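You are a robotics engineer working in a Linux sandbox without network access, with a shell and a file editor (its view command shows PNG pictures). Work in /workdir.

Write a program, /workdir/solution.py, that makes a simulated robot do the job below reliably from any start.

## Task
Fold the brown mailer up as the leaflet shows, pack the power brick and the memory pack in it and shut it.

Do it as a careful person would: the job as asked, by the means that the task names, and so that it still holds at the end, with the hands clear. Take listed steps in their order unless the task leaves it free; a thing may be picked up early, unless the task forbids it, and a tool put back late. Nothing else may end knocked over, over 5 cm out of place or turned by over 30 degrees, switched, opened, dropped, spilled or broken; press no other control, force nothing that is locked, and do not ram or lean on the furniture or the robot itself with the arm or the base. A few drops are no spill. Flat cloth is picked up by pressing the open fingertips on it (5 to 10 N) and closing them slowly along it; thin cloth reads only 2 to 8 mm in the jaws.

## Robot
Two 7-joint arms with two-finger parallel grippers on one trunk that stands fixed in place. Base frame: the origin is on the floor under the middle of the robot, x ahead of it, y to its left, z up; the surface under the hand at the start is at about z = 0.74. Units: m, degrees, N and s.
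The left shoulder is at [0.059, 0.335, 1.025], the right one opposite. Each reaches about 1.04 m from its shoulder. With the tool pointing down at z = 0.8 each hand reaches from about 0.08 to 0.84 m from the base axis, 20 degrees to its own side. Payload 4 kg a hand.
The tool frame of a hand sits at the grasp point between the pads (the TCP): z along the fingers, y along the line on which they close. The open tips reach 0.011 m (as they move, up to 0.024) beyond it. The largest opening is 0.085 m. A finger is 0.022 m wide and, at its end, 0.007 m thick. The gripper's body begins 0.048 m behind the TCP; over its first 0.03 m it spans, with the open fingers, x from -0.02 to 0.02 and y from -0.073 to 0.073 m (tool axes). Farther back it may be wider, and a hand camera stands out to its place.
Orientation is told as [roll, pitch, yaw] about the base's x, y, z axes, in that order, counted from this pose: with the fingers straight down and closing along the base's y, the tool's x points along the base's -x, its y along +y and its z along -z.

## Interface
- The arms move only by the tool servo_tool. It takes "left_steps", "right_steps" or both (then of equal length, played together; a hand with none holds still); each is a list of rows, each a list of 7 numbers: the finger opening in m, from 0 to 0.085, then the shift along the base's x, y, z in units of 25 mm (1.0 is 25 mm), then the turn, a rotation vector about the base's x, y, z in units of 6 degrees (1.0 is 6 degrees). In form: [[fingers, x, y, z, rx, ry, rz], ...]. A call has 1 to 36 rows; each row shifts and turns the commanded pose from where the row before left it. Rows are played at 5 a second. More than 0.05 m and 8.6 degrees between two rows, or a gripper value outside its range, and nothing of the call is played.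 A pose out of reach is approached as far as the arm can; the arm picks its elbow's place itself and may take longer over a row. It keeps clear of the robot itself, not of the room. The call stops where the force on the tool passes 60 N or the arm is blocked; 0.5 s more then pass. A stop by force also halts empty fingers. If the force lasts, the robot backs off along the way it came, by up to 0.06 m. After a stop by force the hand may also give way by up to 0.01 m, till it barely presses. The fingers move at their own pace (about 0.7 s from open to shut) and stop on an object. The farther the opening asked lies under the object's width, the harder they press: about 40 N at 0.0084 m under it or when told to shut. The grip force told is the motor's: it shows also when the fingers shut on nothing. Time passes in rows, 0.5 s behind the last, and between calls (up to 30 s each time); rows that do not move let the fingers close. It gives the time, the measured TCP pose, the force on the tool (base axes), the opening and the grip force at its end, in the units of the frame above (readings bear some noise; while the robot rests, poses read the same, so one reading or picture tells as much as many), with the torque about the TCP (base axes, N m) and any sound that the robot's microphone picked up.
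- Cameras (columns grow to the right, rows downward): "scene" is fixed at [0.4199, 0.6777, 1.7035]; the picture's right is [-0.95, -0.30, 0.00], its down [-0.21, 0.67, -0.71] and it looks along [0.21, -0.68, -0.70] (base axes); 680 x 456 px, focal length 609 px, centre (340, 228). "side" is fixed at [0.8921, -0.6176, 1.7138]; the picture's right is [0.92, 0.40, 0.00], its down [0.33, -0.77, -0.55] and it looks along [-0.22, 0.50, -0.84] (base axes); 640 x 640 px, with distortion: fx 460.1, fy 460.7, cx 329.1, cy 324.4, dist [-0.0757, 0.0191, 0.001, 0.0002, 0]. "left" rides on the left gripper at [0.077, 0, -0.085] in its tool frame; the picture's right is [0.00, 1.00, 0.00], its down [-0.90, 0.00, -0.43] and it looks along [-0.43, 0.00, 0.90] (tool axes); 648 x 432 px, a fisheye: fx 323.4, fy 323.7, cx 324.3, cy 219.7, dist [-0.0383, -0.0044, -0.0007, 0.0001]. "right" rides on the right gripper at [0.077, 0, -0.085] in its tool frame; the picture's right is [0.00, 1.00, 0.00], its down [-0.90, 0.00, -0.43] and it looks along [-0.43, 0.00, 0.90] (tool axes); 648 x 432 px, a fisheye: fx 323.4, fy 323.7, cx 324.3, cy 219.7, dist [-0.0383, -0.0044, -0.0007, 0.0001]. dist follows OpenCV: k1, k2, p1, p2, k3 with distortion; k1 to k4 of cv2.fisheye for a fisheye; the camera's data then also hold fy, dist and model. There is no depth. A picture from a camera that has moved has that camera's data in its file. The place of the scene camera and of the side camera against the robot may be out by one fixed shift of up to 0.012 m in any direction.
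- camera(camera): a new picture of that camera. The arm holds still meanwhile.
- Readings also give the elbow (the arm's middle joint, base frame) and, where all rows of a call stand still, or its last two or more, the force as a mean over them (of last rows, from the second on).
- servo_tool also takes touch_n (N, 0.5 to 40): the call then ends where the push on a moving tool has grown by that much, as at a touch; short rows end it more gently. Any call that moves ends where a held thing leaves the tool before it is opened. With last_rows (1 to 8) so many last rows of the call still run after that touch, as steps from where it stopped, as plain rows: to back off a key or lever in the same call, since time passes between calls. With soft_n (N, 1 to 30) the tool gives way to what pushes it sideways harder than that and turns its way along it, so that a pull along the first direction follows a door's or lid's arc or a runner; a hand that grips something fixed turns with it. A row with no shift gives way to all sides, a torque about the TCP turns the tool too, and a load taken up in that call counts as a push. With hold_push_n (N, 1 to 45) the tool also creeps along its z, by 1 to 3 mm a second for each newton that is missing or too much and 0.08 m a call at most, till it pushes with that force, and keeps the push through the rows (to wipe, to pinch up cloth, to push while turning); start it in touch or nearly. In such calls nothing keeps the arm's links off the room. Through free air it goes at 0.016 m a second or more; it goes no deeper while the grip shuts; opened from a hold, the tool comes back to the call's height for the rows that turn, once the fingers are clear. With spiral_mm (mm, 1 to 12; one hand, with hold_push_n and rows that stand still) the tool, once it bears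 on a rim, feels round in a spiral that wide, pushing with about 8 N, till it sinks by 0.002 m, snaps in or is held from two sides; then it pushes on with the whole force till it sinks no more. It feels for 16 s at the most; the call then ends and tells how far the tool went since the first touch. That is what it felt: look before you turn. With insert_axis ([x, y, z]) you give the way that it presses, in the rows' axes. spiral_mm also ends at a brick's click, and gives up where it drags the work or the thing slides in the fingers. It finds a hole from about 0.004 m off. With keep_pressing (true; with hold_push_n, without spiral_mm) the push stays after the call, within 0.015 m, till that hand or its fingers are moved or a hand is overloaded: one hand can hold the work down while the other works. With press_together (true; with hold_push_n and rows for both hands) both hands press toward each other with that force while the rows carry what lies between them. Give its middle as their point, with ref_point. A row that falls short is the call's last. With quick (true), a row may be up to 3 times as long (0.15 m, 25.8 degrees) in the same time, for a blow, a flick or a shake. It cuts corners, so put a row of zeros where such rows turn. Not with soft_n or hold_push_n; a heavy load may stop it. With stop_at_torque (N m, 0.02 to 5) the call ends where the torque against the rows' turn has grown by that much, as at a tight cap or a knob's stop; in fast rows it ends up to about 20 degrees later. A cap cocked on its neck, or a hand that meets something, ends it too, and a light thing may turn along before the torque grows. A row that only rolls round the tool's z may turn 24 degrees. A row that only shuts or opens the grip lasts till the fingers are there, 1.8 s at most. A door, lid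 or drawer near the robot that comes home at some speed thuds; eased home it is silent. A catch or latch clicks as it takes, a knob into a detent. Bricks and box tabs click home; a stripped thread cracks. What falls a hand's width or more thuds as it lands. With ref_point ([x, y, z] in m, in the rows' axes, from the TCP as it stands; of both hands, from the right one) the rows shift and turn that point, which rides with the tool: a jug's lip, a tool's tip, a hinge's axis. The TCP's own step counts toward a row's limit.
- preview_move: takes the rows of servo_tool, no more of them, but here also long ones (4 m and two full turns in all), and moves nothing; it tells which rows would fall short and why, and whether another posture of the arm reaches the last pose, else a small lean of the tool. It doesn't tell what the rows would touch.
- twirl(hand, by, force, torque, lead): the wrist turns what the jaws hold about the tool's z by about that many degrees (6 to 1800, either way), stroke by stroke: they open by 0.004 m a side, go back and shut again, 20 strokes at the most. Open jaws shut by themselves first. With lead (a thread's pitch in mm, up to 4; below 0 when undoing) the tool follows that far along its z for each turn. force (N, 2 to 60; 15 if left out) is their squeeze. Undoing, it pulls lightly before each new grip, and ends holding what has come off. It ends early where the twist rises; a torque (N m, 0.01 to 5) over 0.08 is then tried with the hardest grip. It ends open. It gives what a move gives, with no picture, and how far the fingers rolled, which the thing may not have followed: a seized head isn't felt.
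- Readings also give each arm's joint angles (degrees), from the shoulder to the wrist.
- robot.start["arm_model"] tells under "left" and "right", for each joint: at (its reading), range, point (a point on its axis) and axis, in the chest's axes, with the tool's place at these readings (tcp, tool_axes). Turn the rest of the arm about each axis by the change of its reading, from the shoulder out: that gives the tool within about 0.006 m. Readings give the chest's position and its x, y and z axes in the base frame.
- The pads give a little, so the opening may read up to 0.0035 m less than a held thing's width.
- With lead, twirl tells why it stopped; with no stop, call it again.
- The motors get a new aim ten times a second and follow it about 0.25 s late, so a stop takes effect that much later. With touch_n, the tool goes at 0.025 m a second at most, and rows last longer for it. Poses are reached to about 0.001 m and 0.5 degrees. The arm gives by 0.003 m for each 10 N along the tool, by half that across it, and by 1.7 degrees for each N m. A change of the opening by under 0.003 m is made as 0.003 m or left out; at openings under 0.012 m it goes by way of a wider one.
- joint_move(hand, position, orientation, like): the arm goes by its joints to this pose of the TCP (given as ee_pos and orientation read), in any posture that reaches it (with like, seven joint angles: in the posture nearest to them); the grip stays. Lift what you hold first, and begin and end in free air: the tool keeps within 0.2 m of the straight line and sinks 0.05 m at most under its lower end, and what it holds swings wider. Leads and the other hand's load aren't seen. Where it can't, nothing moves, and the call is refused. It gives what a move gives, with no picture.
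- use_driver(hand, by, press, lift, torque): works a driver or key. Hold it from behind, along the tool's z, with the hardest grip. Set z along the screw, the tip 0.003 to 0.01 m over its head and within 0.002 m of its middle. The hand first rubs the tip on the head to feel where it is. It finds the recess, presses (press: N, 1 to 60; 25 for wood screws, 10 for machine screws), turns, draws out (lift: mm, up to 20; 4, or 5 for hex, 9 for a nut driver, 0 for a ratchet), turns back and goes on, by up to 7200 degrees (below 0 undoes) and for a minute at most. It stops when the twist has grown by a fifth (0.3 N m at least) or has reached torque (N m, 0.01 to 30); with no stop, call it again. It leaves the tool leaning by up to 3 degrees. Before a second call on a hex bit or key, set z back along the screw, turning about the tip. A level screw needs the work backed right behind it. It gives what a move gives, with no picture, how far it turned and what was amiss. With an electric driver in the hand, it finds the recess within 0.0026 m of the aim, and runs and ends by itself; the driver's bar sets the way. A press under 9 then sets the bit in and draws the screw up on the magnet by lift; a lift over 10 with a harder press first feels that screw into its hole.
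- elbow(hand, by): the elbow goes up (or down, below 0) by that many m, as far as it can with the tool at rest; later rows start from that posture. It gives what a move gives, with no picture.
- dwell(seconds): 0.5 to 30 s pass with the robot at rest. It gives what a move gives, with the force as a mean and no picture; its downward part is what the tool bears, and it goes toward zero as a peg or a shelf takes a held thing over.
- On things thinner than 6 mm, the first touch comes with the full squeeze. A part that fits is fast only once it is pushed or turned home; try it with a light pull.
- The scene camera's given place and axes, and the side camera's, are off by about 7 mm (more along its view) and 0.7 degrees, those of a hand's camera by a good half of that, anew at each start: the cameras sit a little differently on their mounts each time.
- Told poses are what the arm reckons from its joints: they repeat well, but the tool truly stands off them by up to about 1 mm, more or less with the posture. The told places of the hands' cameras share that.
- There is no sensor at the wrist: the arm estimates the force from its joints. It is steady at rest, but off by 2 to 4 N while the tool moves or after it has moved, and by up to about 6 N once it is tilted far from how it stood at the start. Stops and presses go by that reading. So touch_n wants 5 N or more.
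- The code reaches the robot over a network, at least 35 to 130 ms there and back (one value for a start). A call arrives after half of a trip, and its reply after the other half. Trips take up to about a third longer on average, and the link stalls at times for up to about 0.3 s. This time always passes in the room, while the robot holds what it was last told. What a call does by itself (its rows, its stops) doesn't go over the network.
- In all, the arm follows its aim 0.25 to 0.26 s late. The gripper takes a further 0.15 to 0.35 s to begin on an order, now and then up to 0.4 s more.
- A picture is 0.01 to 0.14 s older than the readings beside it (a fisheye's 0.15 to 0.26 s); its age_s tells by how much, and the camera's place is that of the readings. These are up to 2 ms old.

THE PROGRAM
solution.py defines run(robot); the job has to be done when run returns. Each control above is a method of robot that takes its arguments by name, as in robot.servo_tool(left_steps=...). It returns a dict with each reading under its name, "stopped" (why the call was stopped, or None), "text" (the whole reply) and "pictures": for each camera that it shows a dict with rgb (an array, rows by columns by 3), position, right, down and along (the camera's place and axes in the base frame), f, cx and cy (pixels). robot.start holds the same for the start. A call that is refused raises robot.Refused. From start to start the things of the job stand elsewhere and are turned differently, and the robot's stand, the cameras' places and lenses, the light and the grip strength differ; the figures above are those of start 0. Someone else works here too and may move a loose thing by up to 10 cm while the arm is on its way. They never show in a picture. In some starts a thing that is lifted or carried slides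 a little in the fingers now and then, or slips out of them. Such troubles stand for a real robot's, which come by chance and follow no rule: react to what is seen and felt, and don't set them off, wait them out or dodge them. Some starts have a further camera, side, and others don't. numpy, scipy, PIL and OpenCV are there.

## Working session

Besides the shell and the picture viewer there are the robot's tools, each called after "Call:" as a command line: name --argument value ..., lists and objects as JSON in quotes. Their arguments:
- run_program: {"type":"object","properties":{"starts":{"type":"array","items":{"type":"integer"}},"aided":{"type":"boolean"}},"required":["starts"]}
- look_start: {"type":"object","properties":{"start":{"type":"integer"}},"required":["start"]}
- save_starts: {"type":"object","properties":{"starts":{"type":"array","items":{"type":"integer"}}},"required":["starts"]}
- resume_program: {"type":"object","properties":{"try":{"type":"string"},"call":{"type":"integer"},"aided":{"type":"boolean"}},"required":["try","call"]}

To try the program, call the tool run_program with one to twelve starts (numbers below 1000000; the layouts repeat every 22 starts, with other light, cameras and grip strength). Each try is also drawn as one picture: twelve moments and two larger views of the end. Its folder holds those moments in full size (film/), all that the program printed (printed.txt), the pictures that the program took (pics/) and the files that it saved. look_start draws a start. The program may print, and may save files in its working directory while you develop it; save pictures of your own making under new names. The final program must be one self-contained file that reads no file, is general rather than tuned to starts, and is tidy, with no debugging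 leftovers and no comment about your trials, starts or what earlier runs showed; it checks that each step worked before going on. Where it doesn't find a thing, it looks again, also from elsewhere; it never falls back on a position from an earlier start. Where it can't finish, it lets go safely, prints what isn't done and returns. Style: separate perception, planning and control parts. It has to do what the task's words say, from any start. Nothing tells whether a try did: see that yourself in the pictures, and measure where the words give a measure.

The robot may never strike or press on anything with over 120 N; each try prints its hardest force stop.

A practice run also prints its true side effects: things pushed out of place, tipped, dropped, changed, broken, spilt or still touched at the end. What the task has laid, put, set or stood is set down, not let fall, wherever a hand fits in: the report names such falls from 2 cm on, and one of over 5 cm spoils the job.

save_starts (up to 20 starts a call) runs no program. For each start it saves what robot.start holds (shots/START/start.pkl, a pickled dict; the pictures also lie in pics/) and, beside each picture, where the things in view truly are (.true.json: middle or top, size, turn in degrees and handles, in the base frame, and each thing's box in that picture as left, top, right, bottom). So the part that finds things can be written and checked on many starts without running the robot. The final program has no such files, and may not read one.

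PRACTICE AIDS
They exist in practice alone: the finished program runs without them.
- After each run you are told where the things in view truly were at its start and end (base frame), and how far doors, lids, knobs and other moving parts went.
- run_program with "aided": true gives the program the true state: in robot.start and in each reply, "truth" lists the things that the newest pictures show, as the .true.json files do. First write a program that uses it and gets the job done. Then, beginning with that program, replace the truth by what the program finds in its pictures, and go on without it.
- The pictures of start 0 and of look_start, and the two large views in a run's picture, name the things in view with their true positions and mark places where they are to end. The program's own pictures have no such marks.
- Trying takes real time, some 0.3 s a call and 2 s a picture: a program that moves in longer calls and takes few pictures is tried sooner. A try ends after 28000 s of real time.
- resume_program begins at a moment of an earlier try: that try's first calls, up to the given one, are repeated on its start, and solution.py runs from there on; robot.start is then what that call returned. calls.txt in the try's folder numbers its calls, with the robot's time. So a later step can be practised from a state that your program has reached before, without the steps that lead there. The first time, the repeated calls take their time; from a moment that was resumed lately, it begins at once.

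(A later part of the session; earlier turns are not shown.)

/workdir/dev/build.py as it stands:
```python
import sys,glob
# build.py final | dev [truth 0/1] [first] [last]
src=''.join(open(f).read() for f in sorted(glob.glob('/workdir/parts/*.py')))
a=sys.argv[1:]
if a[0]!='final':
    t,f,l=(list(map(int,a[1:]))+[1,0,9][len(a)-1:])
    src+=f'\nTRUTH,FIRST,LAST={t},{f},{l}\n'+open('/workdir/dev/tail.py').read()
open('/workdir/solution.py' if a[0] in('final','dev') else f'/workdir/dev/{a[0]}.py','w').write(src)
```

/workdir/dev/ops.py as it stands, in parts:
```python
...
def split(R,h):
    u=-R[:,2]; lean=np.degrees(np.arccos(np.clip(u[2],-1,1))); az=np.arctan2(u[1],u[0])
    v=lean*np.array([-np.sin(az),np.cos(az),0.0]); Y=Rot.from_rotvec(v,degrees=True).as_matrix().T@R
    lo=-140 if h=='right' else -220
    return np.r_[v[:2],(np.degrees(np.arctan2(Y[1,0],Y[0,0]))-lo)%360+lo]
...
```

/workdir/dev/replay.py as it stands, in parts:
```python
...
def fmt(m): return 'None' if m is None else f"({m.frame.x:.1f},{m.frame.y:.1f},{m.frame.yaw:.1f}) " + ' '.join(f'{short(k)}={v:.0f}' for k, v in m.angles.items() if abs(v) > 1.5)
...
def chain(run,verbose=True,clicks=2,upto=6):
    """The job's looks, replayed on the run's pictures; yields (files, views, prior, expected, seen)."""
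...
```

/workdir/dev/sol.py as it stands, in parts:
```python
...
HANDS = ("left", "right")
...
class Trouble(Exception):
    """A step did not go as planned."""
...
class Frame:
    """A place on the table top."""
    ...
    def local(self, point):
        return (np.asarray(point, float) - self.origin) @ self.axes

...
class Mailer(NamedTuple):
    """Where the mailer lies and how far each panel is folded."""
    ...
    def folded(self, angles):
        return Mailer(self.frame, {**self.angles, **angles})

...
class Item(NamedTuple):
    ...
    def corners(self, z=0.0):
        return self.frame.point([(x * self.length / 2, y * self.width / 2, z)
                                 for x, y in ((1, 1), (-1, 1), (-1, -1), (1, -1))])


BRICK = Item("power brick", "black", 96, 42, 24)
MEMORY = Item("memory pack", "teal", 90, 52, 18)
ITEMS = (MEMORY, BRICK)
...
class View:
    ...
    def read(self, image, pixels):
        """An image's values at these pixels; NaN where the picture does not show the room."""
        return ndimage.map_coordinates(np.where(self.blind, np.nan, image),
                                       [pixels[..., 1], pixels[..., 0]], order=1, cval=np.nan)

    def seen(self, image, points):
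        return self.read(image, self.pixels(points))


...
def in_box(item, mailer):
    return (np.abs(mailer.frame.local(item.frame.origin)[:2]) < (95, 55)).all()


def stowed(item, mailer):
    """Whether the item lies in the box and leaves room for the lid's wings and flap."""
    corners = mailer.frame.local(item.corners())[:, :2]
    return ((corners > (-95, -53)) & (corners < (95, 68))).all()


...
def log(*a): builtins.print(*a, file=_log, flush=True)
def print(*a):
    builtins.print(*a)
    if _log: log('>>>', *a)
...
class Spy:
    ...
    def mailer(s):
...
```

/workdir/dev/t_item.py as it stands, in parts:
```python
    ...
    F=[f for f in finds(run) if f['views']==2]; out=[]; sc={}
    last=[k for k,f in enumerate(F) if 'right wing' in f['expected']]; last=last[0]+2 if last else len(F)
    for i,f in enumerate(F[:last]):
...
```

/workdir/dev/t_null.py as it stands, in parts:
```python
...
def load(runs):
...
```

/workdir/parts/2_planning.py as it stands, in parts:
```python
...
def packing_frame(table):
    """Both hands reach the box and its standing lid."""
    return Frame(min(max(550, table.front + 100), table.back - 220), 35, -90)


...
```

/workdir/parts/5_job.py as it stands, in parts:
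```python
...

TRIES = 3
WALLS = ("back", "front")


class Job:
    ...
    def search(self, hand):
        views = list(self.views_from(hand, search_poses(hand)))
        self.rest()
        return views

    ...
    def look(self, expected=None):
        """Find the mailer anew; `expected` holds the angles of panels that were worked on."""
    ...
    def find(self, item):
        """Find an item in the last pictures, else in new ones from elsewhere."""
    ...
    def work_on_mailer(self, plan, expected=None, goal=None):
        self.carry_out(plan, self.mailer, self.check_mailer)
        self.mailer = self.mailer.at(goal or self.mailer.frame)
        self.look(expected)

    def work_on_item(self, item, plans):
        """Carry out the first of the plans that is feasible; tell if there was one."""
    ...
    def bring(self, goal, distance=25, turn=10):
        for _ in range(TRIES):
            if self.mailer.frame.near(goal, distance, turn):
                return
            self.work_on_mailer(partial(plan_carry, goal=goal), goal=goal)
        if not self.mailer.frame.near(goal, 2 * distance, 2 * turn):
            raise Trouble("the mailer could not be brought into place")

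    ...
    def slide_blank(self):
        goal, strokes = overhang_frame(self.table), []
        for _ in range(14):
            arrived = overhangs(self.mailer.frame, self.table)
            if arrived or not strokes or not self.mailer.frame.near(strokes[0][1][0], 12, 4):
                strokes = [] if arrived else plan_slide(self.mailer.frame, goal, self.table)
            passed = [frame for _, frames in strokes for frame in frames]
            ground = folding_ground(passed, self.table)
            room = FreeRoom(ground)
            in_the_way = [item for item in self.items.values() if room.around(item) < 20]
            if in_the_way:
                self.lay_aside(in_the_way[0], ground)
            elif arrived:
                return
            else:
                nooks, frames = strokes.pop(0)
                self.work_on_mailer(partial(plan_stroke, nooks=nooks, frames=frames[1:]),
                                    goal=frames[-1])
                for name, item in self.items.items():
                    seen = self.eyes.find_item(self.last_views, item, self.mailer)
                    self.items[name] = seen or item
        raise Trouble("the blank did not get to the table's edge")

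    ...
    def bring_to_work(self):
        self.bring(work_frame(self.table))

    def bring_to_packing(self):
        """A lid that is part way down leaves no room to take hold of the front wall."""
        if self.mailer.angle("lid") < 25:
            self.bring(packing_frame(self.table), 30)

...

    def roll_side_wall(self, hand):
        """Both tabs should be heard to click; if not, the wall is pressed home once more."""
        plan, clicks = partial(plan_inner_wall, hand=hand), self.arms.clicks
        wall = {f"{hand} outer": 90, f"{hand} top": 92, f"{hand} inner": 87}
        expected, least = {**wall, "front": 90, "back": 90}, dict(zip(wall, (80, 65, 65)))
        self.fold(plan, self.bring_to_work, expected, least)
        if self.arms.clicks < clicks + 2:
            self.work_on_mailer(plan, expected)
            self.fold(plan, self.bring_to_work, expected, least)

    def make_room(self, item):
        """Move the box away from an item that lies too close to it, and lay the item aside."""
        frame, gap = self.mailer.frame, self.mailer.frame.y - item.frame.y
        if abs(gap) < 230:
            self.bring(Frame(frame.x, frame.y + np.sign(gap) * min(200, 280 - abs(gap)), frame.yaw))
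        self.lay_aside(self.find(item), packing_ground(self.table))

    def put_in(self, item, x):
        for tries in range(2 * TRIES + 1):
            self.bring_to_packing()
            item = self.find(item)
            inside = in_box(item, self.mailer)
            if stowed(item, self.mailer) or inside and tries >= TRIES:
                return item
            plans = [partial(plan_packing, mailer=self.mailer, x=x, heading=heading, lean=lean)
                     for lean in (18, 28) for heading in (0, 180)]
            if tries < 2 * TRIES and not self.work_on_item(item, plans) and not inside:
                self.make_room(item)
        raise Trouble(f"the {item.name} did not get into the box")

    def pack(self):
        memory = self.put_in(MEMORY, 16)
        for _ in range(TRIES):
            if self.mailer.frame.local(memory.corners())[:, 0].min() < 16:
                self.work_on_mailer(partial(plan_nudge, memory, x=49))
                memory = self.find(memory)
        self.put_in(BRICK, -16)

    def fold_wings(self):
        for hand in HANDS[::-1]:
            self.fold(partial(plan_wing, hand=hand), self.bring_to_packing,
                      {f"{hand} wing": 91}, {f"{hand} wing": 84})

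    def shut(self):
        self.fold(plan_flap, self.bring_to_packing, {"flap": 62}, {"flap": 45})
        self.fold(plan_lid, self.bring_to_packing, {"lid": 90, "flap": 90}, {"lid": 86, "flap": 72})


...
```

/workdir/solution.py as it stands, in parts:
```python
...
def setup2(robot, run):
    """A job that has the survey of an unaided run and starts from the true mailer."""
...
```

```bash
cd /workdir && grep -n "def plan_carry" -B1 -A22 parts/2_planning.py; grep -n "def packing_frame" -B8 -A3 parts/2_planning.py; sed -n '/^def plan_wing/,$p' parts/2_planning.py; sed -n '/^def hold_down/,/^def /p' parts/2_planning.py
```

```text
411-
412:def plan_carry(mailer, goal):
413-    """Slide and turn the mailer by its front wall."""
414-    way = [mailer.at(mailer.frame.toward(goal, part)) for part in np.linspace(0, 1, 7)]
415-    return [*take_wall(mailer, "right"),
416-            move("right", *[wall_grip(on_way, "right", lift=1.5) for on_way in way],
417-                 stride=20, turn=5, settle=1),
418-            *leave_wall(way[-1], "right"), move("right", wall_grip(way[-1], "right", 200, 45))]
419-
420-
421-SCOOP_LEAN = 55
422-SCOOP_HEIGHT = 1.5 + 22 * sin(SCOOP_LEAN)
423-
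424-
425-def plan_back_wall(mailer):
426-    """The right hand tips the lid up, the left finger gets under the flap and swings it over."""
427-    frame = mailer.frame
428-    attitude = frame.attitude(270, SCOOP_LEAN, 90)
429-
430-    def scoop(y, z):
431-        return frame.tip((40, y, z), attitude, edge=11)
432-
433-    def swinging(angle):
434-        x, y, depth = scheduled([(5, 40, 289, 26), (50, -40, 275, 36)], angle)
233-    return abs(frame.x - goal.x) < 11 and frame.near(goal, 28, 5)
234-
235-
236-def sideways_frame(table):
237-    """The lid points to the left, where the left hand gets under it."""
238-    return Frame(table.front + 180, 0, 0)
239-
240-
241:def packing_frame(table):
242-    """Both hands reach the box and its standing lid."""
243-    return Frame(min(max(550, table.front + 100), table.back - 220), 35, -90)
244-
def plan_wing(mailer, hand):
    """One finger sweeps a wing of the standing lid inward, far enough for it to rest square."""
    frame, side, other = mailer.frame, SIDE[hand], OTHER[hand]
    wing = f"{hand} wing"
    overfold = 163 if mailer.angle(wing) < 70 else 167

    def sweeping(angle, gap=0):
        x = side * (92.2 + np.interp(angle, (90, 165), (42, 46)))
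        point, normal = outer_face(wing, {**mailer.angles, wing: angle}, x, 181.5)
        heading, lean, toward = scheduled(WING_ATTITUDES, angle)
        attitude = frame.attitude(outward(hand, heading), lean, outward(hand, toward))
        return against(frame, attitude, point + gap * normal, normal, 14)

    start = max(0, min(60, mailer.angle(wing) - 20))
    behind = sweeping(start, 15)
    holding = frame.attitude(outward(other), 20, outward(other, -25))
    return [*hold_down(mailer, other, -55 * side, -63, holding, z=69.4, above=90), Look(hand),
            travel(hand, behind.shifted(frame.vector([80 * side, 0, 50])),
                   behind.shifted(frame.vector([40 * side, 0, 0])), behind),
            move(hand, *map(sweeping, np.linspace(start, overfold, 17)), stride=12), Wait(4),
            move(hand, *map(sweeping, np.linspace(overfold, 72, 9)), stride=15),
            move(hand, sweeping(72).backed(100)), Release(other, 100)]


def hold_side_wall(mailer):
    attitude = mailer.frame.attitude(180, 24)
    return [*hold_down(mailer, "left", -109.6, -15, attitude, z=68.5, above=70), Look("right")]


def plan_flap(mailer):
    """A fingertip on the flap's free edge buckles it forward while the lid stays up."""
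    frame, lid = mailer.frame, mailer.angle("lid")

    def on_edge(lean_of_lid, angle, z):
        angles = {**mailer.angles, "lid": lid + lean_of_lid, "flap": angle}
        point = on_panel("flap", angles, 15, 310.5, np.interp(angle, (12, 45), (1.4, -1.4)))
        attitude = frame.attitude(270, np.interp(angle, (0, 108), (12, 18)))
        return frame.tip(point + z * UP, attitude, edge=np.interp(angle, (0, 108), (0, -1)))

    start = mailer.angle("flap")
    buckling = [(5, 4, -4), (3, 12, -8), (2, 18, -11), (1, 26, -12), (0, 40, -7), (0, 55, -3),
                (0, 70, -2), (0, 85, -2), (0, 97, -2), (0, 108, -2)]
    if start > 12:
        buckling = [(0, angle, -3) for angle in np.linspace(start, 108, 9)]
    over = on_edge(0, start, 22)
    return [*hold_side_wall(mailer),
            travel("right", over.shifted(frame.vector([115, -70, 8])), over, on_edge(0, start, 8)),
            move("right", on_edge(0, start, -3), stride=4, settle=1),
            move("right", *[on_edge(*place) for place in buckling], stride=4), Wait(3),
            move("right", *[on_edge(0, angle, 1) for angle in np.linspace(108, 52, 6)], stride=10),
            move("right", on_edge(0, 52, 1).backed(40)), Release("left", 100)]


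def plan_lid(mailer, opening=50, radius=37, tuck=122):
    """The front finger keeps the flap tucked while the rear one brings the lid down."""
    frame = mailer.frame

    def across(lean):
        return np.array([0, cos(lean), sin(lean)])

    def front_finger_at(point, lean):
        return frame.tip(point + across(lean) * opening / 2, frame.attitude(0, lean, 270), opening)

    def on_flap(lid, flap, gap=0):
        lean = np.interp(lid, (10, 68), (8, 25))
        point, normal = outer_face("flap", {"back": 90, "lid": lid, "flap": flap}, 0, 249 + radius)
        return front_finger_at(point + normal * (gap + max(0, 7 * across(lean) @ normal)), lean)

    def on_lid(y, z, lean):
        return front_finger_at([0, y, z] - opening * across(lean), lean)

    lid, flap = mailer.angle("lid") + mailer.angle("back") - 90, mailer.angle("flap") - 5
    above = on_flap(lid, flap, 25)
    _, edge_y, edge_z = on_panel("flap", mailer.angles, 0, 310.5)
    if edge_y > -66 and edge_z < 60:
        tucking = [travel("right", on_lid(-34, 190, 12), on_lid(-34, 115, 12))]
    else:
        tucking = [
            travel("right", above.shifted(frame.vector([115, -50, 25])),
                   above.shifted(frame.vector([0, -25, 15])), above, on_flap(lid, flap, 6)),
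            move("right", *[on_flap(lid, angle) for angle in np.linspace(flap, 105, 5)],
                 *[on_flap(angle, tuck) for angle in np.linspace(min(lid + 6, 55), 65, 9)],
                 on_flap(69, tuck - 6), stride=6, settle=1),
            move("right", on_lid(-18, 96, 22), on_lid(-30, 93, 16), stride=6)]
    return [*hold_side_wall(mailer), *tucking,
            move("right", on_lid(-34, 82, 12), on_lid(-36, 66, 8), stride=6), Wait(4),
            move("right", on_lid(-36, 90, 8), on_lid(-36, 190, 8), stride=20), Release("left", 100)]
def hold_down(mailer, hand, x, y, attitude, z=None, above=130):
    """Steps that pin the mailer to the table; by default on a panel that lies flat."""
    if z is None:
        z = 3 + 11 * abs(attitude[2, 0]) + 7 * abs(attitude[2, 1])
    pose = mailer.frame.tip((x, y, z), attitude)
    return [travel(hand, pose.raised(above), pose.raised(12)), Press(hand, pose)]


def against(frame, attitude, point, normal, depth=0):
```

```bash
cd /workdir && sed -n '/^def wall_grip/,/^def plan_front_wall/p' parts/2_planning.py | head -40; grep -n "def take_wall" -A16 parts/2_planning.py | head -0; python - <<'E'
import json
for a in ['411_left','428_left','445_left','459_left','479_left','499_left']: print(a,json.load(open(f'/workdir/runs/088_start134/pics/{a}.json'))['position'])
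E
tail -75 runs/088_start134/calls.txt | head -42 | awk '{printf "%s:%s%s ", $1,$2, ($4=="servo_tool"?"":" "$4)}'
```

```text
def wall_grip(mailer, hand, radius=42, opening=0.0, lift=0.0, tilt=0.0, pivot=245):
    """Jaws astride the front wall; `tilt` tips the mailer up about a line `pivot` to its side."""
    frame, angle = mailer.frame, mailer.angle("front")
    tipping = rotation(frame.vector([0, -tilt, 0]))
    edge = frame.point([-pivot * np.sign(tilt), 0, 0])
    point = frame.point(on_panel("front", mailer.angles, 0, -61.4 - radius))
    attitude = frame.attitude(outward(hand), 90 - angle, 270)
    return Pose(edge + tipping @ (point - edge) + lift * UP, tipping @ attitude, opening)


def take_wall(mailer, hand):
    return [travel(hand, wall_grip(mailer, hand, 200, 45), wall_grip(mailer, hand, 125, 45)),
            move(hand, wall_grip(mailer, hand, opening=45), stride=20),
            move(hand, wall_grip(mailer, hand), settle=4), Gripped(hand, 1, 7)]


def leave_wall(mailer, hand):
    return [move(hand, wall_grip(mailer, hand), stride=10, turn=3),
            move(hand, wall_grip(mailer, hand, opening=45), settle=3),
            move(hand, wall_grip(mailer, hand, 125, 45))]


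def plan_carry(mailer, goal):
    """Slide and turn the mailer by its front wall."""
    way = [mailer.at(mailer.frame.toward(goal, part)) for part in np.linspace(0, 1, 7)]
    return [*take_wall(mailer, "right"),
            move("right", *[wall_grip(on_way, "right", lift=1.5) for on_way in way],
                 stride=20, turn=5, settle=1),
            *leave_wall(way[-1], "right"), move("right", wall_grip(way[-1], "right", 200, 45))]


SCOOP_LEAN = 55
SCOOP_HEIGHT = 1.5 + 22 * sin(SCOOP_LEAN)


def plan_back_wall(mailer):
    """The right hand tips the lid up, the left finger gets under the flap and swings it over."""
    frame = mailer.frame
    attitude = frame.attitude(270, SCOOP_LEAN, 90)

411_left [0.537, 0.2964, 1.1391]
428_left [0.5369, 0.2951, 1.1397]
445_left [0.5378, 0.3081, 1.1387]
459_left [0.5306, 0.2659, 1.1385]
479_left [0.5333, 0.2678, 1.1397]
499_left [0.5329, 0.2658, 1.1394]
371:929.0 372:930.3 373:932.4 374:933.6 375:939.2 376:943.1 377:943.2 camera 378:943.3 camera 379:950.0 380:951.8 381:953.1 382:954.5 383:954.6 camera 384:958.6 385:966.4 386:971.0 dwell 387:975.9 388:977.2 389:978.6 390:979.8 391:983.8 392:989.2 393:989.2 camera 394:989.4 camera 395:995.4 joint_move 396:1000.0 397:1001.6 398:1003.8 399:1006.0 400:1006.7 401:1009.6 402:1010.7 403:1011.7 404:1013.3 405:1018.9 406:1019.0 camera 407:1019.1 camera 408:1024.6 409:1026.4 410:1027.8 411:1029.0 412:1029.0 camera 
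```

```bash
cd /workdir && cp -r parts parts_bak_088 && python - <<'E'
import re
p='parts/5_job.py'; s=open(p).read()
a=s.index('    def roll_side_wall(self, hand):'); b=s.index('    def make_room')
s=s[:a]+'''    def roll_side_wall(self, hand):
        """A wall is home if it stands and both tabs have clicked, or if it looks so twice."""
        wall = {f"{hand} outer": 90, f"{hand} top": 92, f"{hand} inner": 87}
        clicks, looks_home = self.arms.clicks, 0
        for _ in range(2 * TRIES):
            self.bring_to_work()
            self.work_on_mailer(partial(plan_inner_wall, hand=hand),
                                {**wall, "front": 90, "back": 90})
            outer, top, inner = map(self.mailer.angle, wall)
            looks_home = looks_home + 1 if outer > 80 and top + inner > 140 else 0
            if outer > 80 and self.arms.clicks >= clicks + 2 or looks_home == 2:
                self.mailer = self.mailer.folded(wall)
                return
        raise Trouble(f"the {hand} side wall did not stay folded")

'''+s[b:]
a=s.index('    def put_in(self, item, x):'); b=s.index('    def fold_wings')
s=s[:a]+'''    def put_in(self, item, x):
        """An item that is lost on the way is taken up again; one that lies askew is laid anew."""
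        seen_inside = 0
        for _ in range(PICKS):
            self.bring_to_packing()
            item = self.find(item)
            inside = in_box(item, self.mailer)
            seen_inside += inside
            if stowed(item, self.mailer) or seen_inside > TRIES:
                return item
            plans = [partial(plan_packing, mailer=self.mailer, x=x, heading=heading, lean=lean)
                     for lean in (18, 28) for heading in (0, 180)]
            if not self.work_on_item(item, plans) and not inside:
                self.make_room(item)
        raise Trouble(f"the {item.name} did not get into the box")

    def pack(self):
        self.bring(packing_frame(self.table), 18)
        memory = self.put_in(MEMORY, 16)
        for _ in range(TRIES):
            if self.mailer.frame.local(memory.corners())[:, 0].min() < 16:
                self.work_on_mailer(partial(plan_nudge, memory, x=49))
                memory = self.find(memory)
        self.put_in(BRICK, -16)

'''+s[b:]
s=s.replace('TRIES = 3\n','TRIES = 3\nPICKS = 16\n').replace('for _ in range(14):','for _ in range(2 * PICKS):')
open(p,'w').write(s)
p='parts/2_planning.py'; s=open(p).read()
s=s.replace('''    """Jaws astride the front wall; `tilt` tips the mailer up about a line `pivot` to its side."""
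    frame, angle = mailer.frame, mailer.angle("front")
''','''    """Jaws astride the front wall; `tilt` tips the mailer up about a line `pivot` to its side.

    Once the side walls stand, the fingertips stay above what may lie in the box.
    """
    frame, angle = mailer.frame, mailer.angle("front")
    if all(mailer.angle(f"{side} outer") > 80 for side in HANDS):
        radius = max(radius, 56)
''')
open(p,'w').write(s)
E
cat > /tmp/c.py <<'E'
import glob,re,collections
K={'plan_ears':['FE','BE'],'plan_wing':['W'],'plan_outer_wall':['O'],'plan_flap':['flap'],'plan_lid':['lid','flap'],'plan_front_wall':['front'],'plan_back_wall':['back']}
D=collections.defaultdict(list)
for run in sorted(glob.glob('/workdir/runs/0[78]*_start*')):
    try: L=open(run+'/log.txt').read().split('\n')
    except OSError: continue
    tag=None
    for l in L:
        if l.startswith('== '): tag=l.split()[1]; h=l.split("'hand': '")[1][0].upper() if "'hand'" in l else ''
        if tag in K and l.startswith('  look') and 'ERR' in l:
            t,e=l.split('ERR')
            for k in K[tag]:
                v=int((re.search(rf' {h}{k}=(-?\d+)',t) or [0,0])[1]); d=int((re.search(rf' {h}{k}([+-]\d+)',e) or [0,0])[1]); D[tag,k].append((v+d,v))
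            tag=None
for k,v in D.items(): v.sort(); print(k,len(v),'lowest seen(true):',v[:7],'highest',v[-2:])
E
python /tmp/c.py; grep -n "EAR_SQUARE =" parts/*.py
```

```text
('plan_front_wall', 'front') 31 lowest seen(true): [(75, 78), (75, 78), (77, 77), (78, 78), (78, 78), (78, 78), (78, 78)] highest [(79, 79), (79, 79)]
('plan_back_wall', 'back') 31 lowest seen(true): [(76, 76), (76, 76), (76, 76), (76, 76), (76, 76), (76, 76), (76, 76)] highest [(76, 76), (76, 76)]
('plan_ears', 'FE') 62 lowest seen(true): [(82, 82), (82, 82), (83, 83), (83, 83), (83, 86), (83, 86), (83, 87)] highest [(88, 88), (88, 88)]
('plan_ears', 'BE') 62 lowest seen(true): [(84, 84), (85, 85), (85, 85), (85, 85), (85, 85), (85, 85), (85, 85)] highest [(93, 93), (93, 93)]
('plan_outer_wall', 'O') 63 lowest seen(true): [(0, 0), (44, 44), (44, 44), (45, 45), (45, 45), (45, 45), (45, 45)] highest [(47, 47), (47, 47)]
('plan_wing', 'W') 58 lowest seen(true): [(88, 91), (89, 89), (89, 89), (89, 89), (89, 92), (90, 90), (90, 90)] highest [(95, 95), (96, 93)]
('plan_flap', 'flap') 29 lowest seen(true): [(58, 61), (59, 62), (59, 62), (59, 62), (59, 62), (61, 61), (61, 61)] highest [(62, 62), (62, 62)]
('plan_lid', 'lid') 31 lowest seen(true): [(40, 40), (96, 91), (96, 91), (96, 91), (96, 91), (96, 91), (97, 91)] highest [(102, 91), (102, 91)]
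('plan_lid', 'flap') 31 lowest seen(true): [(60, 63), (88, 88), (88, 88), (88, 88), (88, 88), (88, 88), (88, 88)] highest [(89, 89), (92, 88)]
parts/2_planning.py:460:EAR_SQUARE = 72
```

```bash
cd /workdir && python - <<'E'
p='parts/5_job.py'; s=open(p).read()
s=s.replace('''both tabs have clicked, or if it looks so twice."""''','''both tabs have clicked, or if it keeps looking so."""''')
a=s.index('            outer, top, inner = map('); b=s.index('                self.mailer = self.mailer.folded(wall)')
s=s[:a]+'''            off = max(abs(self.mailer.angle(panel) - angle) for panel, angle in wall.items())
            stands = self.mailer.angle(f"{hand} outer") > 80
            looks_home = looks_home + 1 if stands and off < 28 else 0
            if stands and self.arms.clicks >= clicks + 2 or looks_home == TRIES:
'''+s[b:]
open(p,'w').write(s)
E
dev/exp.sh <<'E'
def run(robot):
    spy, job = setup2(robot, '088_start134')
    A = {'front': 89, 'back': 89, 'left wing': 91, 'right wing': 91}
    for h in HANDS: A.update({f'{h} outer': 90, f'{h} top': 92, f'{h} inner': 87, f'{h} front ear': 89, f'{h} back ear': 89})
    job.mailer = Mailer(Frame(552, 66, -89), A); job.look()
    for i in ITEMS: job.find(i)
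    job.bring(Frame(575, 110, -105), 5, 3)
    for i in ITEMS: job.find(i)
    job.bring(packing_frame(job.table), 18)
    for i in ITEMS: job.find(i)
    job.shut()
E
```

```text
(no output)
```

Call:
resume_program --try "088_start134" --call 394 --aided true

```text
start 134: the program crashed; ended at 1001 s after 12 calls; force stops 1, the hardest at 60 N; side effects: none; picture: runs/092_start134/film.png
truly, at the start (base frame, m): brown mailer middle [0.587, 0.089, 0.741], turned -107.0 degrees; power brick middle [0.812, 0.339, 0.752], turned 128.0 degrees; brown mailer inside top [0.591, 0.088, 0.743], turned -107.0 degrees; memory pack middle [0.64, -0.186, 0.749], turned 153.0 degrees; brown mailer left front ear middle [0.534, 0.238, 0.741], turned to -0.0 degrees (shut 90.0, open 0.0); brown mailer front wall middle [0.496, 0.116, 0.741], turned to 0.0 degrees (shut 90.0, open 0.0); brown mailer left outer wall middle [0.627, 0.22, 0.741], turned to 0.0 degrees (shut 90.0, open 0.0); brown mailer left wall top middle [0.638, 0.256, 0.741], turned to 0.0 degrees (shut 90.0, open 0.0); brown mailer left inner wall middle [0.649, 0.291, 0.741], turned to 0.0 degrees (shut 90.0, open 0.0); brown mailer right inner wall middle [0.526, -0.114, 0.741], turned to 0.0 degrees (shut 90.0, open 0.0); brown mailer right wall top middle [0.537, -0.079, 0.741], turned to 0.0 degrees (shut 90.0, open 0.0); brown mailer right front ear middle [0.46, -0.006, 0.741], turned to -0.0 degrees (shut 90.0, open 0.0); brown mailer right outer wall middle [0.548, -0.043, 0.741], turned to 0.0 degrees (shut 90.0, open 0.0); brown mailer left back ear middle [0.715, 0.184, 0.741], turned to 0.0 degrees (shut 90.0, open 0.0); brown mailer right back ear middle [0.641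, -0.061, 0.741], turned to 0.0 degrees (shut 90.0, open 0.0); brown mailer back wall middle [0.679, 0.061, 0.741], turned to -0.0 degrees (shut 90.0, open 0.0)
truly, at the end (base frame, m): brown mailer middle [0.468, 0.027, 0.751], turned -3.0 degrees; power brick middle [0.809, 0.334, 0.752], turned 133.0 degrees; brown mailer inside top [0.468, 0.031, 0.752], turned -3.0 degrees; memory pack middle [0.522, -0.068, 0.749], turned 163.0 degrees; brown mailer tuck flap middle [0.477, 0.234, 0.902], turned to 0.3 degrees (shut 90.0, open 0.0); brown mailer lid middle [0.475, 0.178, 0.831], turned to 12.6 degrees (shut 90.0, open 0.0); brown mailer right lid wing middle [0.592, 0.172, 0.832], turned to 0.2 degrees (shut 90.0, open 0.0); brown mailer left lid wing middle [0.358, 0.184, 0.831], turned to 0.7 degrees (shut 90.0, open 0.0); brown mailer front wall middle [0.465, -0.024, 0.793], turned to 97.6 degrees (shut 90.0, open 0.0); brown mailer right front ear middle [0.586, -0.046, 0.796], turned to -36.3 degrees (shut 90.0, open 0.0); brown mailer left front ear middle [0.345, -0.037, 0.797], turned to -44.2 degrees (shut 90.0, open 0.0); brown mailer back wall middle [0.472, 0.114, 0.763], turned to 47.7 degrees (shut 90.0, open 0.0); brown mailer right back ear middle [0.599, 0.106, 0.763], turned to 1.1 degrees (shut 90.0, open 0.0); brown mailer right outer wall middle [0.605, 0.02, 0.752], turned to 0.9 degrees (shut 90.0, open 0.0); brown mailer left back ear middle [0.344, 0.119, 0.762], turned to 0.8 degrees (shut 90.0, open 0.0); brown mailer right wall top middle [0.642, 0.018, 0.752], turned to 2.9 degrees (shut 90.0, open 0.0)
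truly, parts that move: brown mailer left front ear turns from 90 (shut) to 0 (open) degrees: -0 at the start, -77.3 to -0 on the way, -44.2 at the end; brown mailer front wall turns from 90 (shut) to 0 (open) degrees: 0 at the start, 0 to 162.2 on the way, 97.6 at the end; brown mailer left outer wall turns from 90 (shut) to 0 (open) degrees: 0 at the start, -0.1 to 0.9 on the way, -0.1 at the end; brown mailer left wall top turns from 90 (shut) to 0 (open) degrees: 0 at the start, -0.4 to 0.3 on the way, 0.3 at the end; brown mailer left inner wall turns from 90 (shut) to 0 (open) degrees: 0 at the start, -0.2 to 0.1 on the way, 0.1 at the end; brown mailer right inner wall turns from 90 (shut) to 0 (open) degrees: 0 at the start, 0 to 0.6 on the way, 0.5 at the end; brown mailer right wall top turns from 90 (shut) to 0 (open) degrees: 0 at the start, -0.1 to 2.9 on the way, 2.9 at the end; brown mailer right front ear turns from 90 (shut) to 0 (open) degrees: -0 at the start, -77.3 to -0 on the way, -36.3 at the end
Traceback (most recent call last):
  File "solution.py", line 2383, in run
    job.mailer = Mailer(Frame(552, 66, -89), A); job.look()
                                                 ~~~~~~~~^^
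  File "solution.py", line 1988, in look
    raise Trouble("the mailer is not to be seen")
<run_path>.Trouble: the mailer is not to be seen
```

```bash
cd /workdir && grep -v "^\[" runs/092_start134/log.txt | cut -c1-60,110-200; grep "^\[" runs/092_start134/log.txt | sed -n 3,11p | cut -c1-110
```

```text
  look (468.0,27.0,-2.8) front=98 back=48 lid=13 LFE=-44 RFE
  look (468.0,27.0,-2.8) front=98 back=48 lid=13 LFE=-44 RFE
[5] 992s servo L6(166,282,287) f[-1,2,-2] g0 e560 | 
[7] 994s servo L7(20,270,270) f[0,4,-2] g0 e569 | 
[8] 996s servo R4(44,-188,269) f[-1,-2,2] g0 e-301 | 
[9] 998s servo R7(194,-319,287) f[-3,-3,3] g0 e-322 | (467.8,27.0,-2.8)
[11] 999s servo L4(22,271,270) f[0,2,-2] g0 e568 | 
[12] 1001s servo R8(44,-189,270) f[-2,0,0] g0 e-301 | (468.0,27.0,-2.8)
```

```bash
cd /workdir && dev/exp.sh <<'E'
def run(robot):
    spy, job = setup2(robot, '088_start130')
    A = {'front': 89, 'back': 89}
    for h in HANDS: A.update({f'{h} outer': 90, f'{h} top': 92, f'{h} inner': 87, f'{h} front ear': 89, f'{h} back ear': 89})
    job.mailer = Mailer(Frame(551, 37, -89), A); job.look()
    for i in ITEMS: job.find(i)
    job.bring(Frame(560, 100, -92), 5, 3)
    job.put_in(job.items[BRICK.name], -16)
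    job.fold_wings()
    job.bring(Frame(575, 110, -105), 5, 3)
    for i in ITEMS: job.find(i)
    job.bring(packing_frame(job.table), 18)
    for i in ITEMS: job.find(i)
    job.shut()
E
```

```text
(no output)
```

Call:
resume_program --try "088_start130" --call 337 --aided true

```text
start 130: the program ran to its end; ended at 1185 s after 143 calls; force stops 0; side effects: none; picture: runs/093_start130/film.png
truly, at the start (base frame, m): brown mailer middle [0.601, -0.012, 0.741], turned -99.0 degrees; power brick middle [0.654, 0.311, 0.752], turned 150.0 degrees; brown mailer inside top [0.605, -0.012, 0.743], turned -99.0 degrees; memory pack middle [0.761, -0.362, 0.749], turned -40.0 degrees; brown mailer right inner wall middle [0.569, -0.221, 0.741], turned to 0.0 degrees (shut 90.0, open 0.0); brown mailer right wall top middle [0.575, -0.184, 0.741], turned to 0.0 degrees (shut 90.0, open 0.0); brown mailer right front ear middle [0.489, -0.123, 0.741], turned to -0.0 degrees (shut 90.0, open 0.0); brown mailer right outer wall middle [0.58, -0.148, 0.741], turned to 0.0 degrees (shut 90.0, open 0.0); brown mailer right back ear middle [0.675, -0.152, 0.741], turned to 0.0 degrees (shut 90.0, open 0.0); brown mailer left front ear middle [0.527, 0.129, 0.741], turned to -0.0 degrees (shut 90.0, open 0.0); brown mailer front wall middle [0.507, 0.003, 0.741], turned to 0.0 degrees (shut 90.0, open 0.0); brown mailer left outer wall middle [0.622, 0.124, 0.741], turned to 0.0 degrees (shut 90.0, open 0.0); brown mailer left wall top middle [0.628, 0.161, 0.741], turned to 0.0 degrees (shut 90.0, open 0.0); brown mailer left inner wall middle [0.633, 0.198, 0.741], turned to 0.0 degrees (shut 90.0, open 0.0); brown mailer back wall middle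 [0.696, -0.026, 0.741], turned to -0.0 degrees (shut 90.0, open 0.0); brown mailer right lid wing middle [0.771, -0.156, 0.741], turned to 0.0 degrees (shut 90.0, open 0.0)
truly, at the end (base frame, m): brown mailer middle [0.55, 0.036, 0.741], turned -90.0 degrees; power brick middle [0.557, 0.052, 0.755], turned 0.0 degrees; brown mailer inside top [0.554, 0.036, 0.743], turned -90.0 degrees; memory pack middle [0.56, -0.019, 0.752], turned 5.0 degrees; brown mailer right wall top middle [0.549, -0.064, 0.809], turned to 91.6 degrees (shut 90.0, open 0.0); brown mailer left wall top middle [0.55, 0.136, 0.809], turned to 93.0 degrees (shut 90.0, open 0.0); brown mailer right outer wall middle [0.549, -0.068, 0.776], turned to 89.6 degrees (shut 90.0, open 0.0); brown mailer right lid wing middle [0.55, -0.056, 0.782], turned to 90.6 degrees (shut 90.0, open 0.0); brown mailer left outer wall middle [0.55, 0.139, 0.776], turned to 89.6 degrees (shut 90.0, open 0.0); brown mailer left lid wing middle [0.551, 0.126, 0.782], turned to 93.5 degrees (shut 90.0, open 0.0); brown mailer right inner wall middle [0.549, -0.06, 0.776], turned to 87.8 degrees (shut 90.0, open 0.0); brown mailer left inner wall middle [0.55, 0.132, 0.776], turned to 86.4 degrees (shut 90.0, open 0.0); brown mailer lid middle [0.55, 0.036, 0.807], turned to 91.1 degrees (shut 90.0, open 0.0); brown mailer front wall middle [0.488, 0.036, 0.775], turned to 89.2 degrees (shut 90.0, open 0.0); brown mailer tuck flap middle [0.491, 0.036, 0.774], turned to 88.6 degrees (shut 90.0, open 0.0); brown mailer back wall middle [0.61, 0.036, 0.776], turned to 91.1 degrees (shut 90.0, open 0.0)
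truly, parts that move: brown mailer right inner wall turns from 90 (shut) to 0 (open) degrees: 0 at the start, 0 to 87.8 on the way, 87.8 at the end; brown mailer right wall top turns from 90 (shut) to 0 (open) degrees: 0 at the start, 0 to 92 on the way, 91.6 at the end; brown mailer right front ear turns from 90 (shut) to 0 (open) degrees: -0 at the start, -0 to 89.6 on the way, 89.5 at the end; brown mailer right outer wall turns from 90 (shut) to 0 (open) degrees: 0 at the start, 0 to 89.6 on the way, 89.6 at the end; brown mailer right back ear turns from 90 (shut) to 0 (open) degrees: 0 at the start, 0 to 89.6 on the way, 89.6 at the end; brown mailer left front ear turns from 90 (shut) to 0 (open) degrees: -0 at the start, -0 to 90 on the way, 89.5 at the end; brown mailer front wall turns from 90 (shut) to 0 (open) degrees: 0 at the start, 0 to 91.1 on the way, 89.2 at the end; brown mailer left outer wall turns from 90 (shut) to 0 (open) degrees: 0 at the start, 0 to 90.4 on the way, 89.6 at the end
```

```bash
cd /workdir && grep -v "^\[" runs/093_start130/log.txt | sed 's/front=.*q0/q0/; s/LFE=.*q0/q0/' | cut -c1-120; grep -A9 "plan_carry" runs/093_start130/log.txt | tail -10| cut -c1-100
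```

```text
  look (551.3,37.0,-89.0) q0.99 ERR [-0.9 -0.3 +0.5] 
  item memory pack [0.563, -0.017, 0.752] 6.0  ERR [-1.0 -0.5 +0.0] 0 
  item power brick [0.625, 0.349, 0.752] -92.0  ERR [-1.0 -3.5 +2.0] 0 
== plan_carry {'goal': (560, 100, -92)} {'left': (None, 100), 'right': ([-35, 31, -87, 104, 52, 66, -66], 58)}
  look (559.7,100.7,-92.0) q0.98 ERR [-0.7 -0.6 +0.3] LT-5 LI-4
== plan_carry {'goal': (550, 35, -90)} {'left': (None, 100), 'right': (None, 57)}
  look (550.0,36.7,-90.0) q0.99 ERR [-0.3 -0.0 +0.3] LT-5 LI-5
  item power brick [0.625, 0.349, 0.752] -92.0  ERR [-1.0 -3.5 +2.0] 0 
== plan_packing {'x': -16, 'heading': 0, 'lean': 18} {'left': (None, 85), 'right': (None, 100)}
  item power brick [0.625, 0.349, 0.752] -92.0  ERR [-1.0 -1.5 +0.0] 0 
  slid 0.1 true 0.7 z 4.2 
  look (550.0,36.7,-90.0) q0.99 ERR [-0.2 -0.4 +0.3] LT-4 LI-5
  item power brick [0.558, 0.052, 0.755] 0.0  ERR [-7.0 -1.5 +0.0] 0 
  item power brick [0.558, 0.052, 0.755] 0.0  ERR [-7.0 -1.5 +0.0] 0 
== plan_wing {'hand': 'right'} {'left': (None, 78), 'right': (None, 39)}
  unmoved True [-0.8 -0.6 +0.5]
  look (550.7,36.3,-90.0) front=91 back=89 LFE=90 LBE=90 LO=90 LT=93 LI=86 RFE=90 RBE=90 RW=91 RO=90 RT=92 RI=88 q1.00 E
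== plan_wing {'hand': 'left'} {'left': (None, 45), 'right': (None, 88)}
  unmoved True [-0.1 -0.4 +0.6]
  look (550.7,36.3,-90.0) front=90 back=89 LFE=90 LBE=90 LW=94 LO=90 LT=93 LI=86 RFE=90 RBE=90 RW=91 RO=90 RT=92 RI=88 q
== plan_carry {'goal': (575, 110, -105)} {'left': (None, 100), 'right': ([-17, 16, -55, 102, 32, 54, -50], 44)}
  look (575.0,111.0,-105.0) q0.99 ERR [-1.6 -0.8 +0.4] LT-4 LI-6
  item memory pack [0.571, 0.056, 0.752] -10.0  ERR [-0.5 -0.5 -1.0] 0 
  item power brick [0.586, 0.124, 0.755] -15.0  ERR [-8.5 +1.5 +2.0] 0 
== plan_carry {'goal': (550, 35, -90)} {'left': (None, 100), 'right': (None, 45)}
  look (549.7,36.0,-90.0) front=91 back=90 LFE=90 LBE=90 LW=94 LO=90 LT=93 LI=86 RFE=90 RBE=90 RW=91 RO=90 RT=92 RI=88 q
  item memory pack [0.56, -0.018, 0.752] 5.0  ERR [-2.5 -1.5 -3.0] 0 
  item power brick [0.557, 0.052, 0.755] 0.0  ERR [-7.5 -3.0 +0.0] 0 
== plan_flap {} {'left': (None, 100), 'right': (None, 77)}
  unmoved True [-0.2 +0.2 +0.3]
  look (549.7,36.3,-90.0) q0.99 ERR [-0.7 +0.3 +0.4] LT-3 LI-6
== plan_lid {} {'left': (None, 100), 'right': ([-2, 9, -29, 105, 19, 49, -36], 46)}
  unmoved True [-0.7 +0.4 +0.5]
  look (549.6,35.9,-90.2) front=89 back=91 lid=91 flap=89 LFE=90 LBE=90 LW=94 LO=90 LT=93 LI=86 RFE=90 RBE=90 RW=91 RO=9
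== plan_carry {'goal': (550, 35, -90)} {'left': (None, 100), 'right': (None, 45)}
[94] 1061s servo R23(2,-59,104) f[0,0,2] g45 e-129 | (575.0,110.9,-105.1)
[95] 1063s servo R4(1,-62,35) f[0,1,1] g45 e-119 | (575.0,111.0,-105.1)
[96] 1065s servo R5(1,-60,33) f[-1,2,2] g3 e-119 | (573.6,111.4,-104.8) front=91
[97] 1067s servo R8(1,-61,34) f[1,0,2] g3 e-189 | (549.2,36.0,-90.0) front=90 back=90 tilt1
[98] 1068s servo R1(1,-61,34) f[0,2,3] g3 e-191 | (549.6,36.0,-90.2) front=91
[99] 1070s servo R4(1,-61,35) f[1,0,2] g45 e-191 | 
[100] 1071s servo R2(1,-59,106) f[-1,2,3] g45 e-203 | (549.6,35.9,-90.2)
[101] 1072s servo R2(1,-56,180) f[2,1,1] g45 e-214 | (549.5,36.1,-90.0)
[102] 1074s servo L5(-230,-49,271) f[0,-2,-1] g0 e360 | 
```

```bash
cd /workdir && python dev/build.py final && awk 'length>100' solution.py | wc -l && python -B -c "import solution; print('ok')" && python -m pyflakes solution.py 2>&1 | head -5; cat > /tmp/r.py <<'E'
import sys; sys.path.insert(0,'/workdir/dev')
from replay import *
job,out=chain('088_start129',verbose=False); print(len(out),fmt(job.mailer))
E
python /tmp/r.py
```

```text
0
ok
python3.13: No module named pyflakes
14 (553.6,118.4,-92.5) front=90 back=88 flap=2 LFE=84 LBE=84 LO=90 LT=92 LI=87 RFE=86 RBE=83 RO=89 RT=92 RI=87
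```

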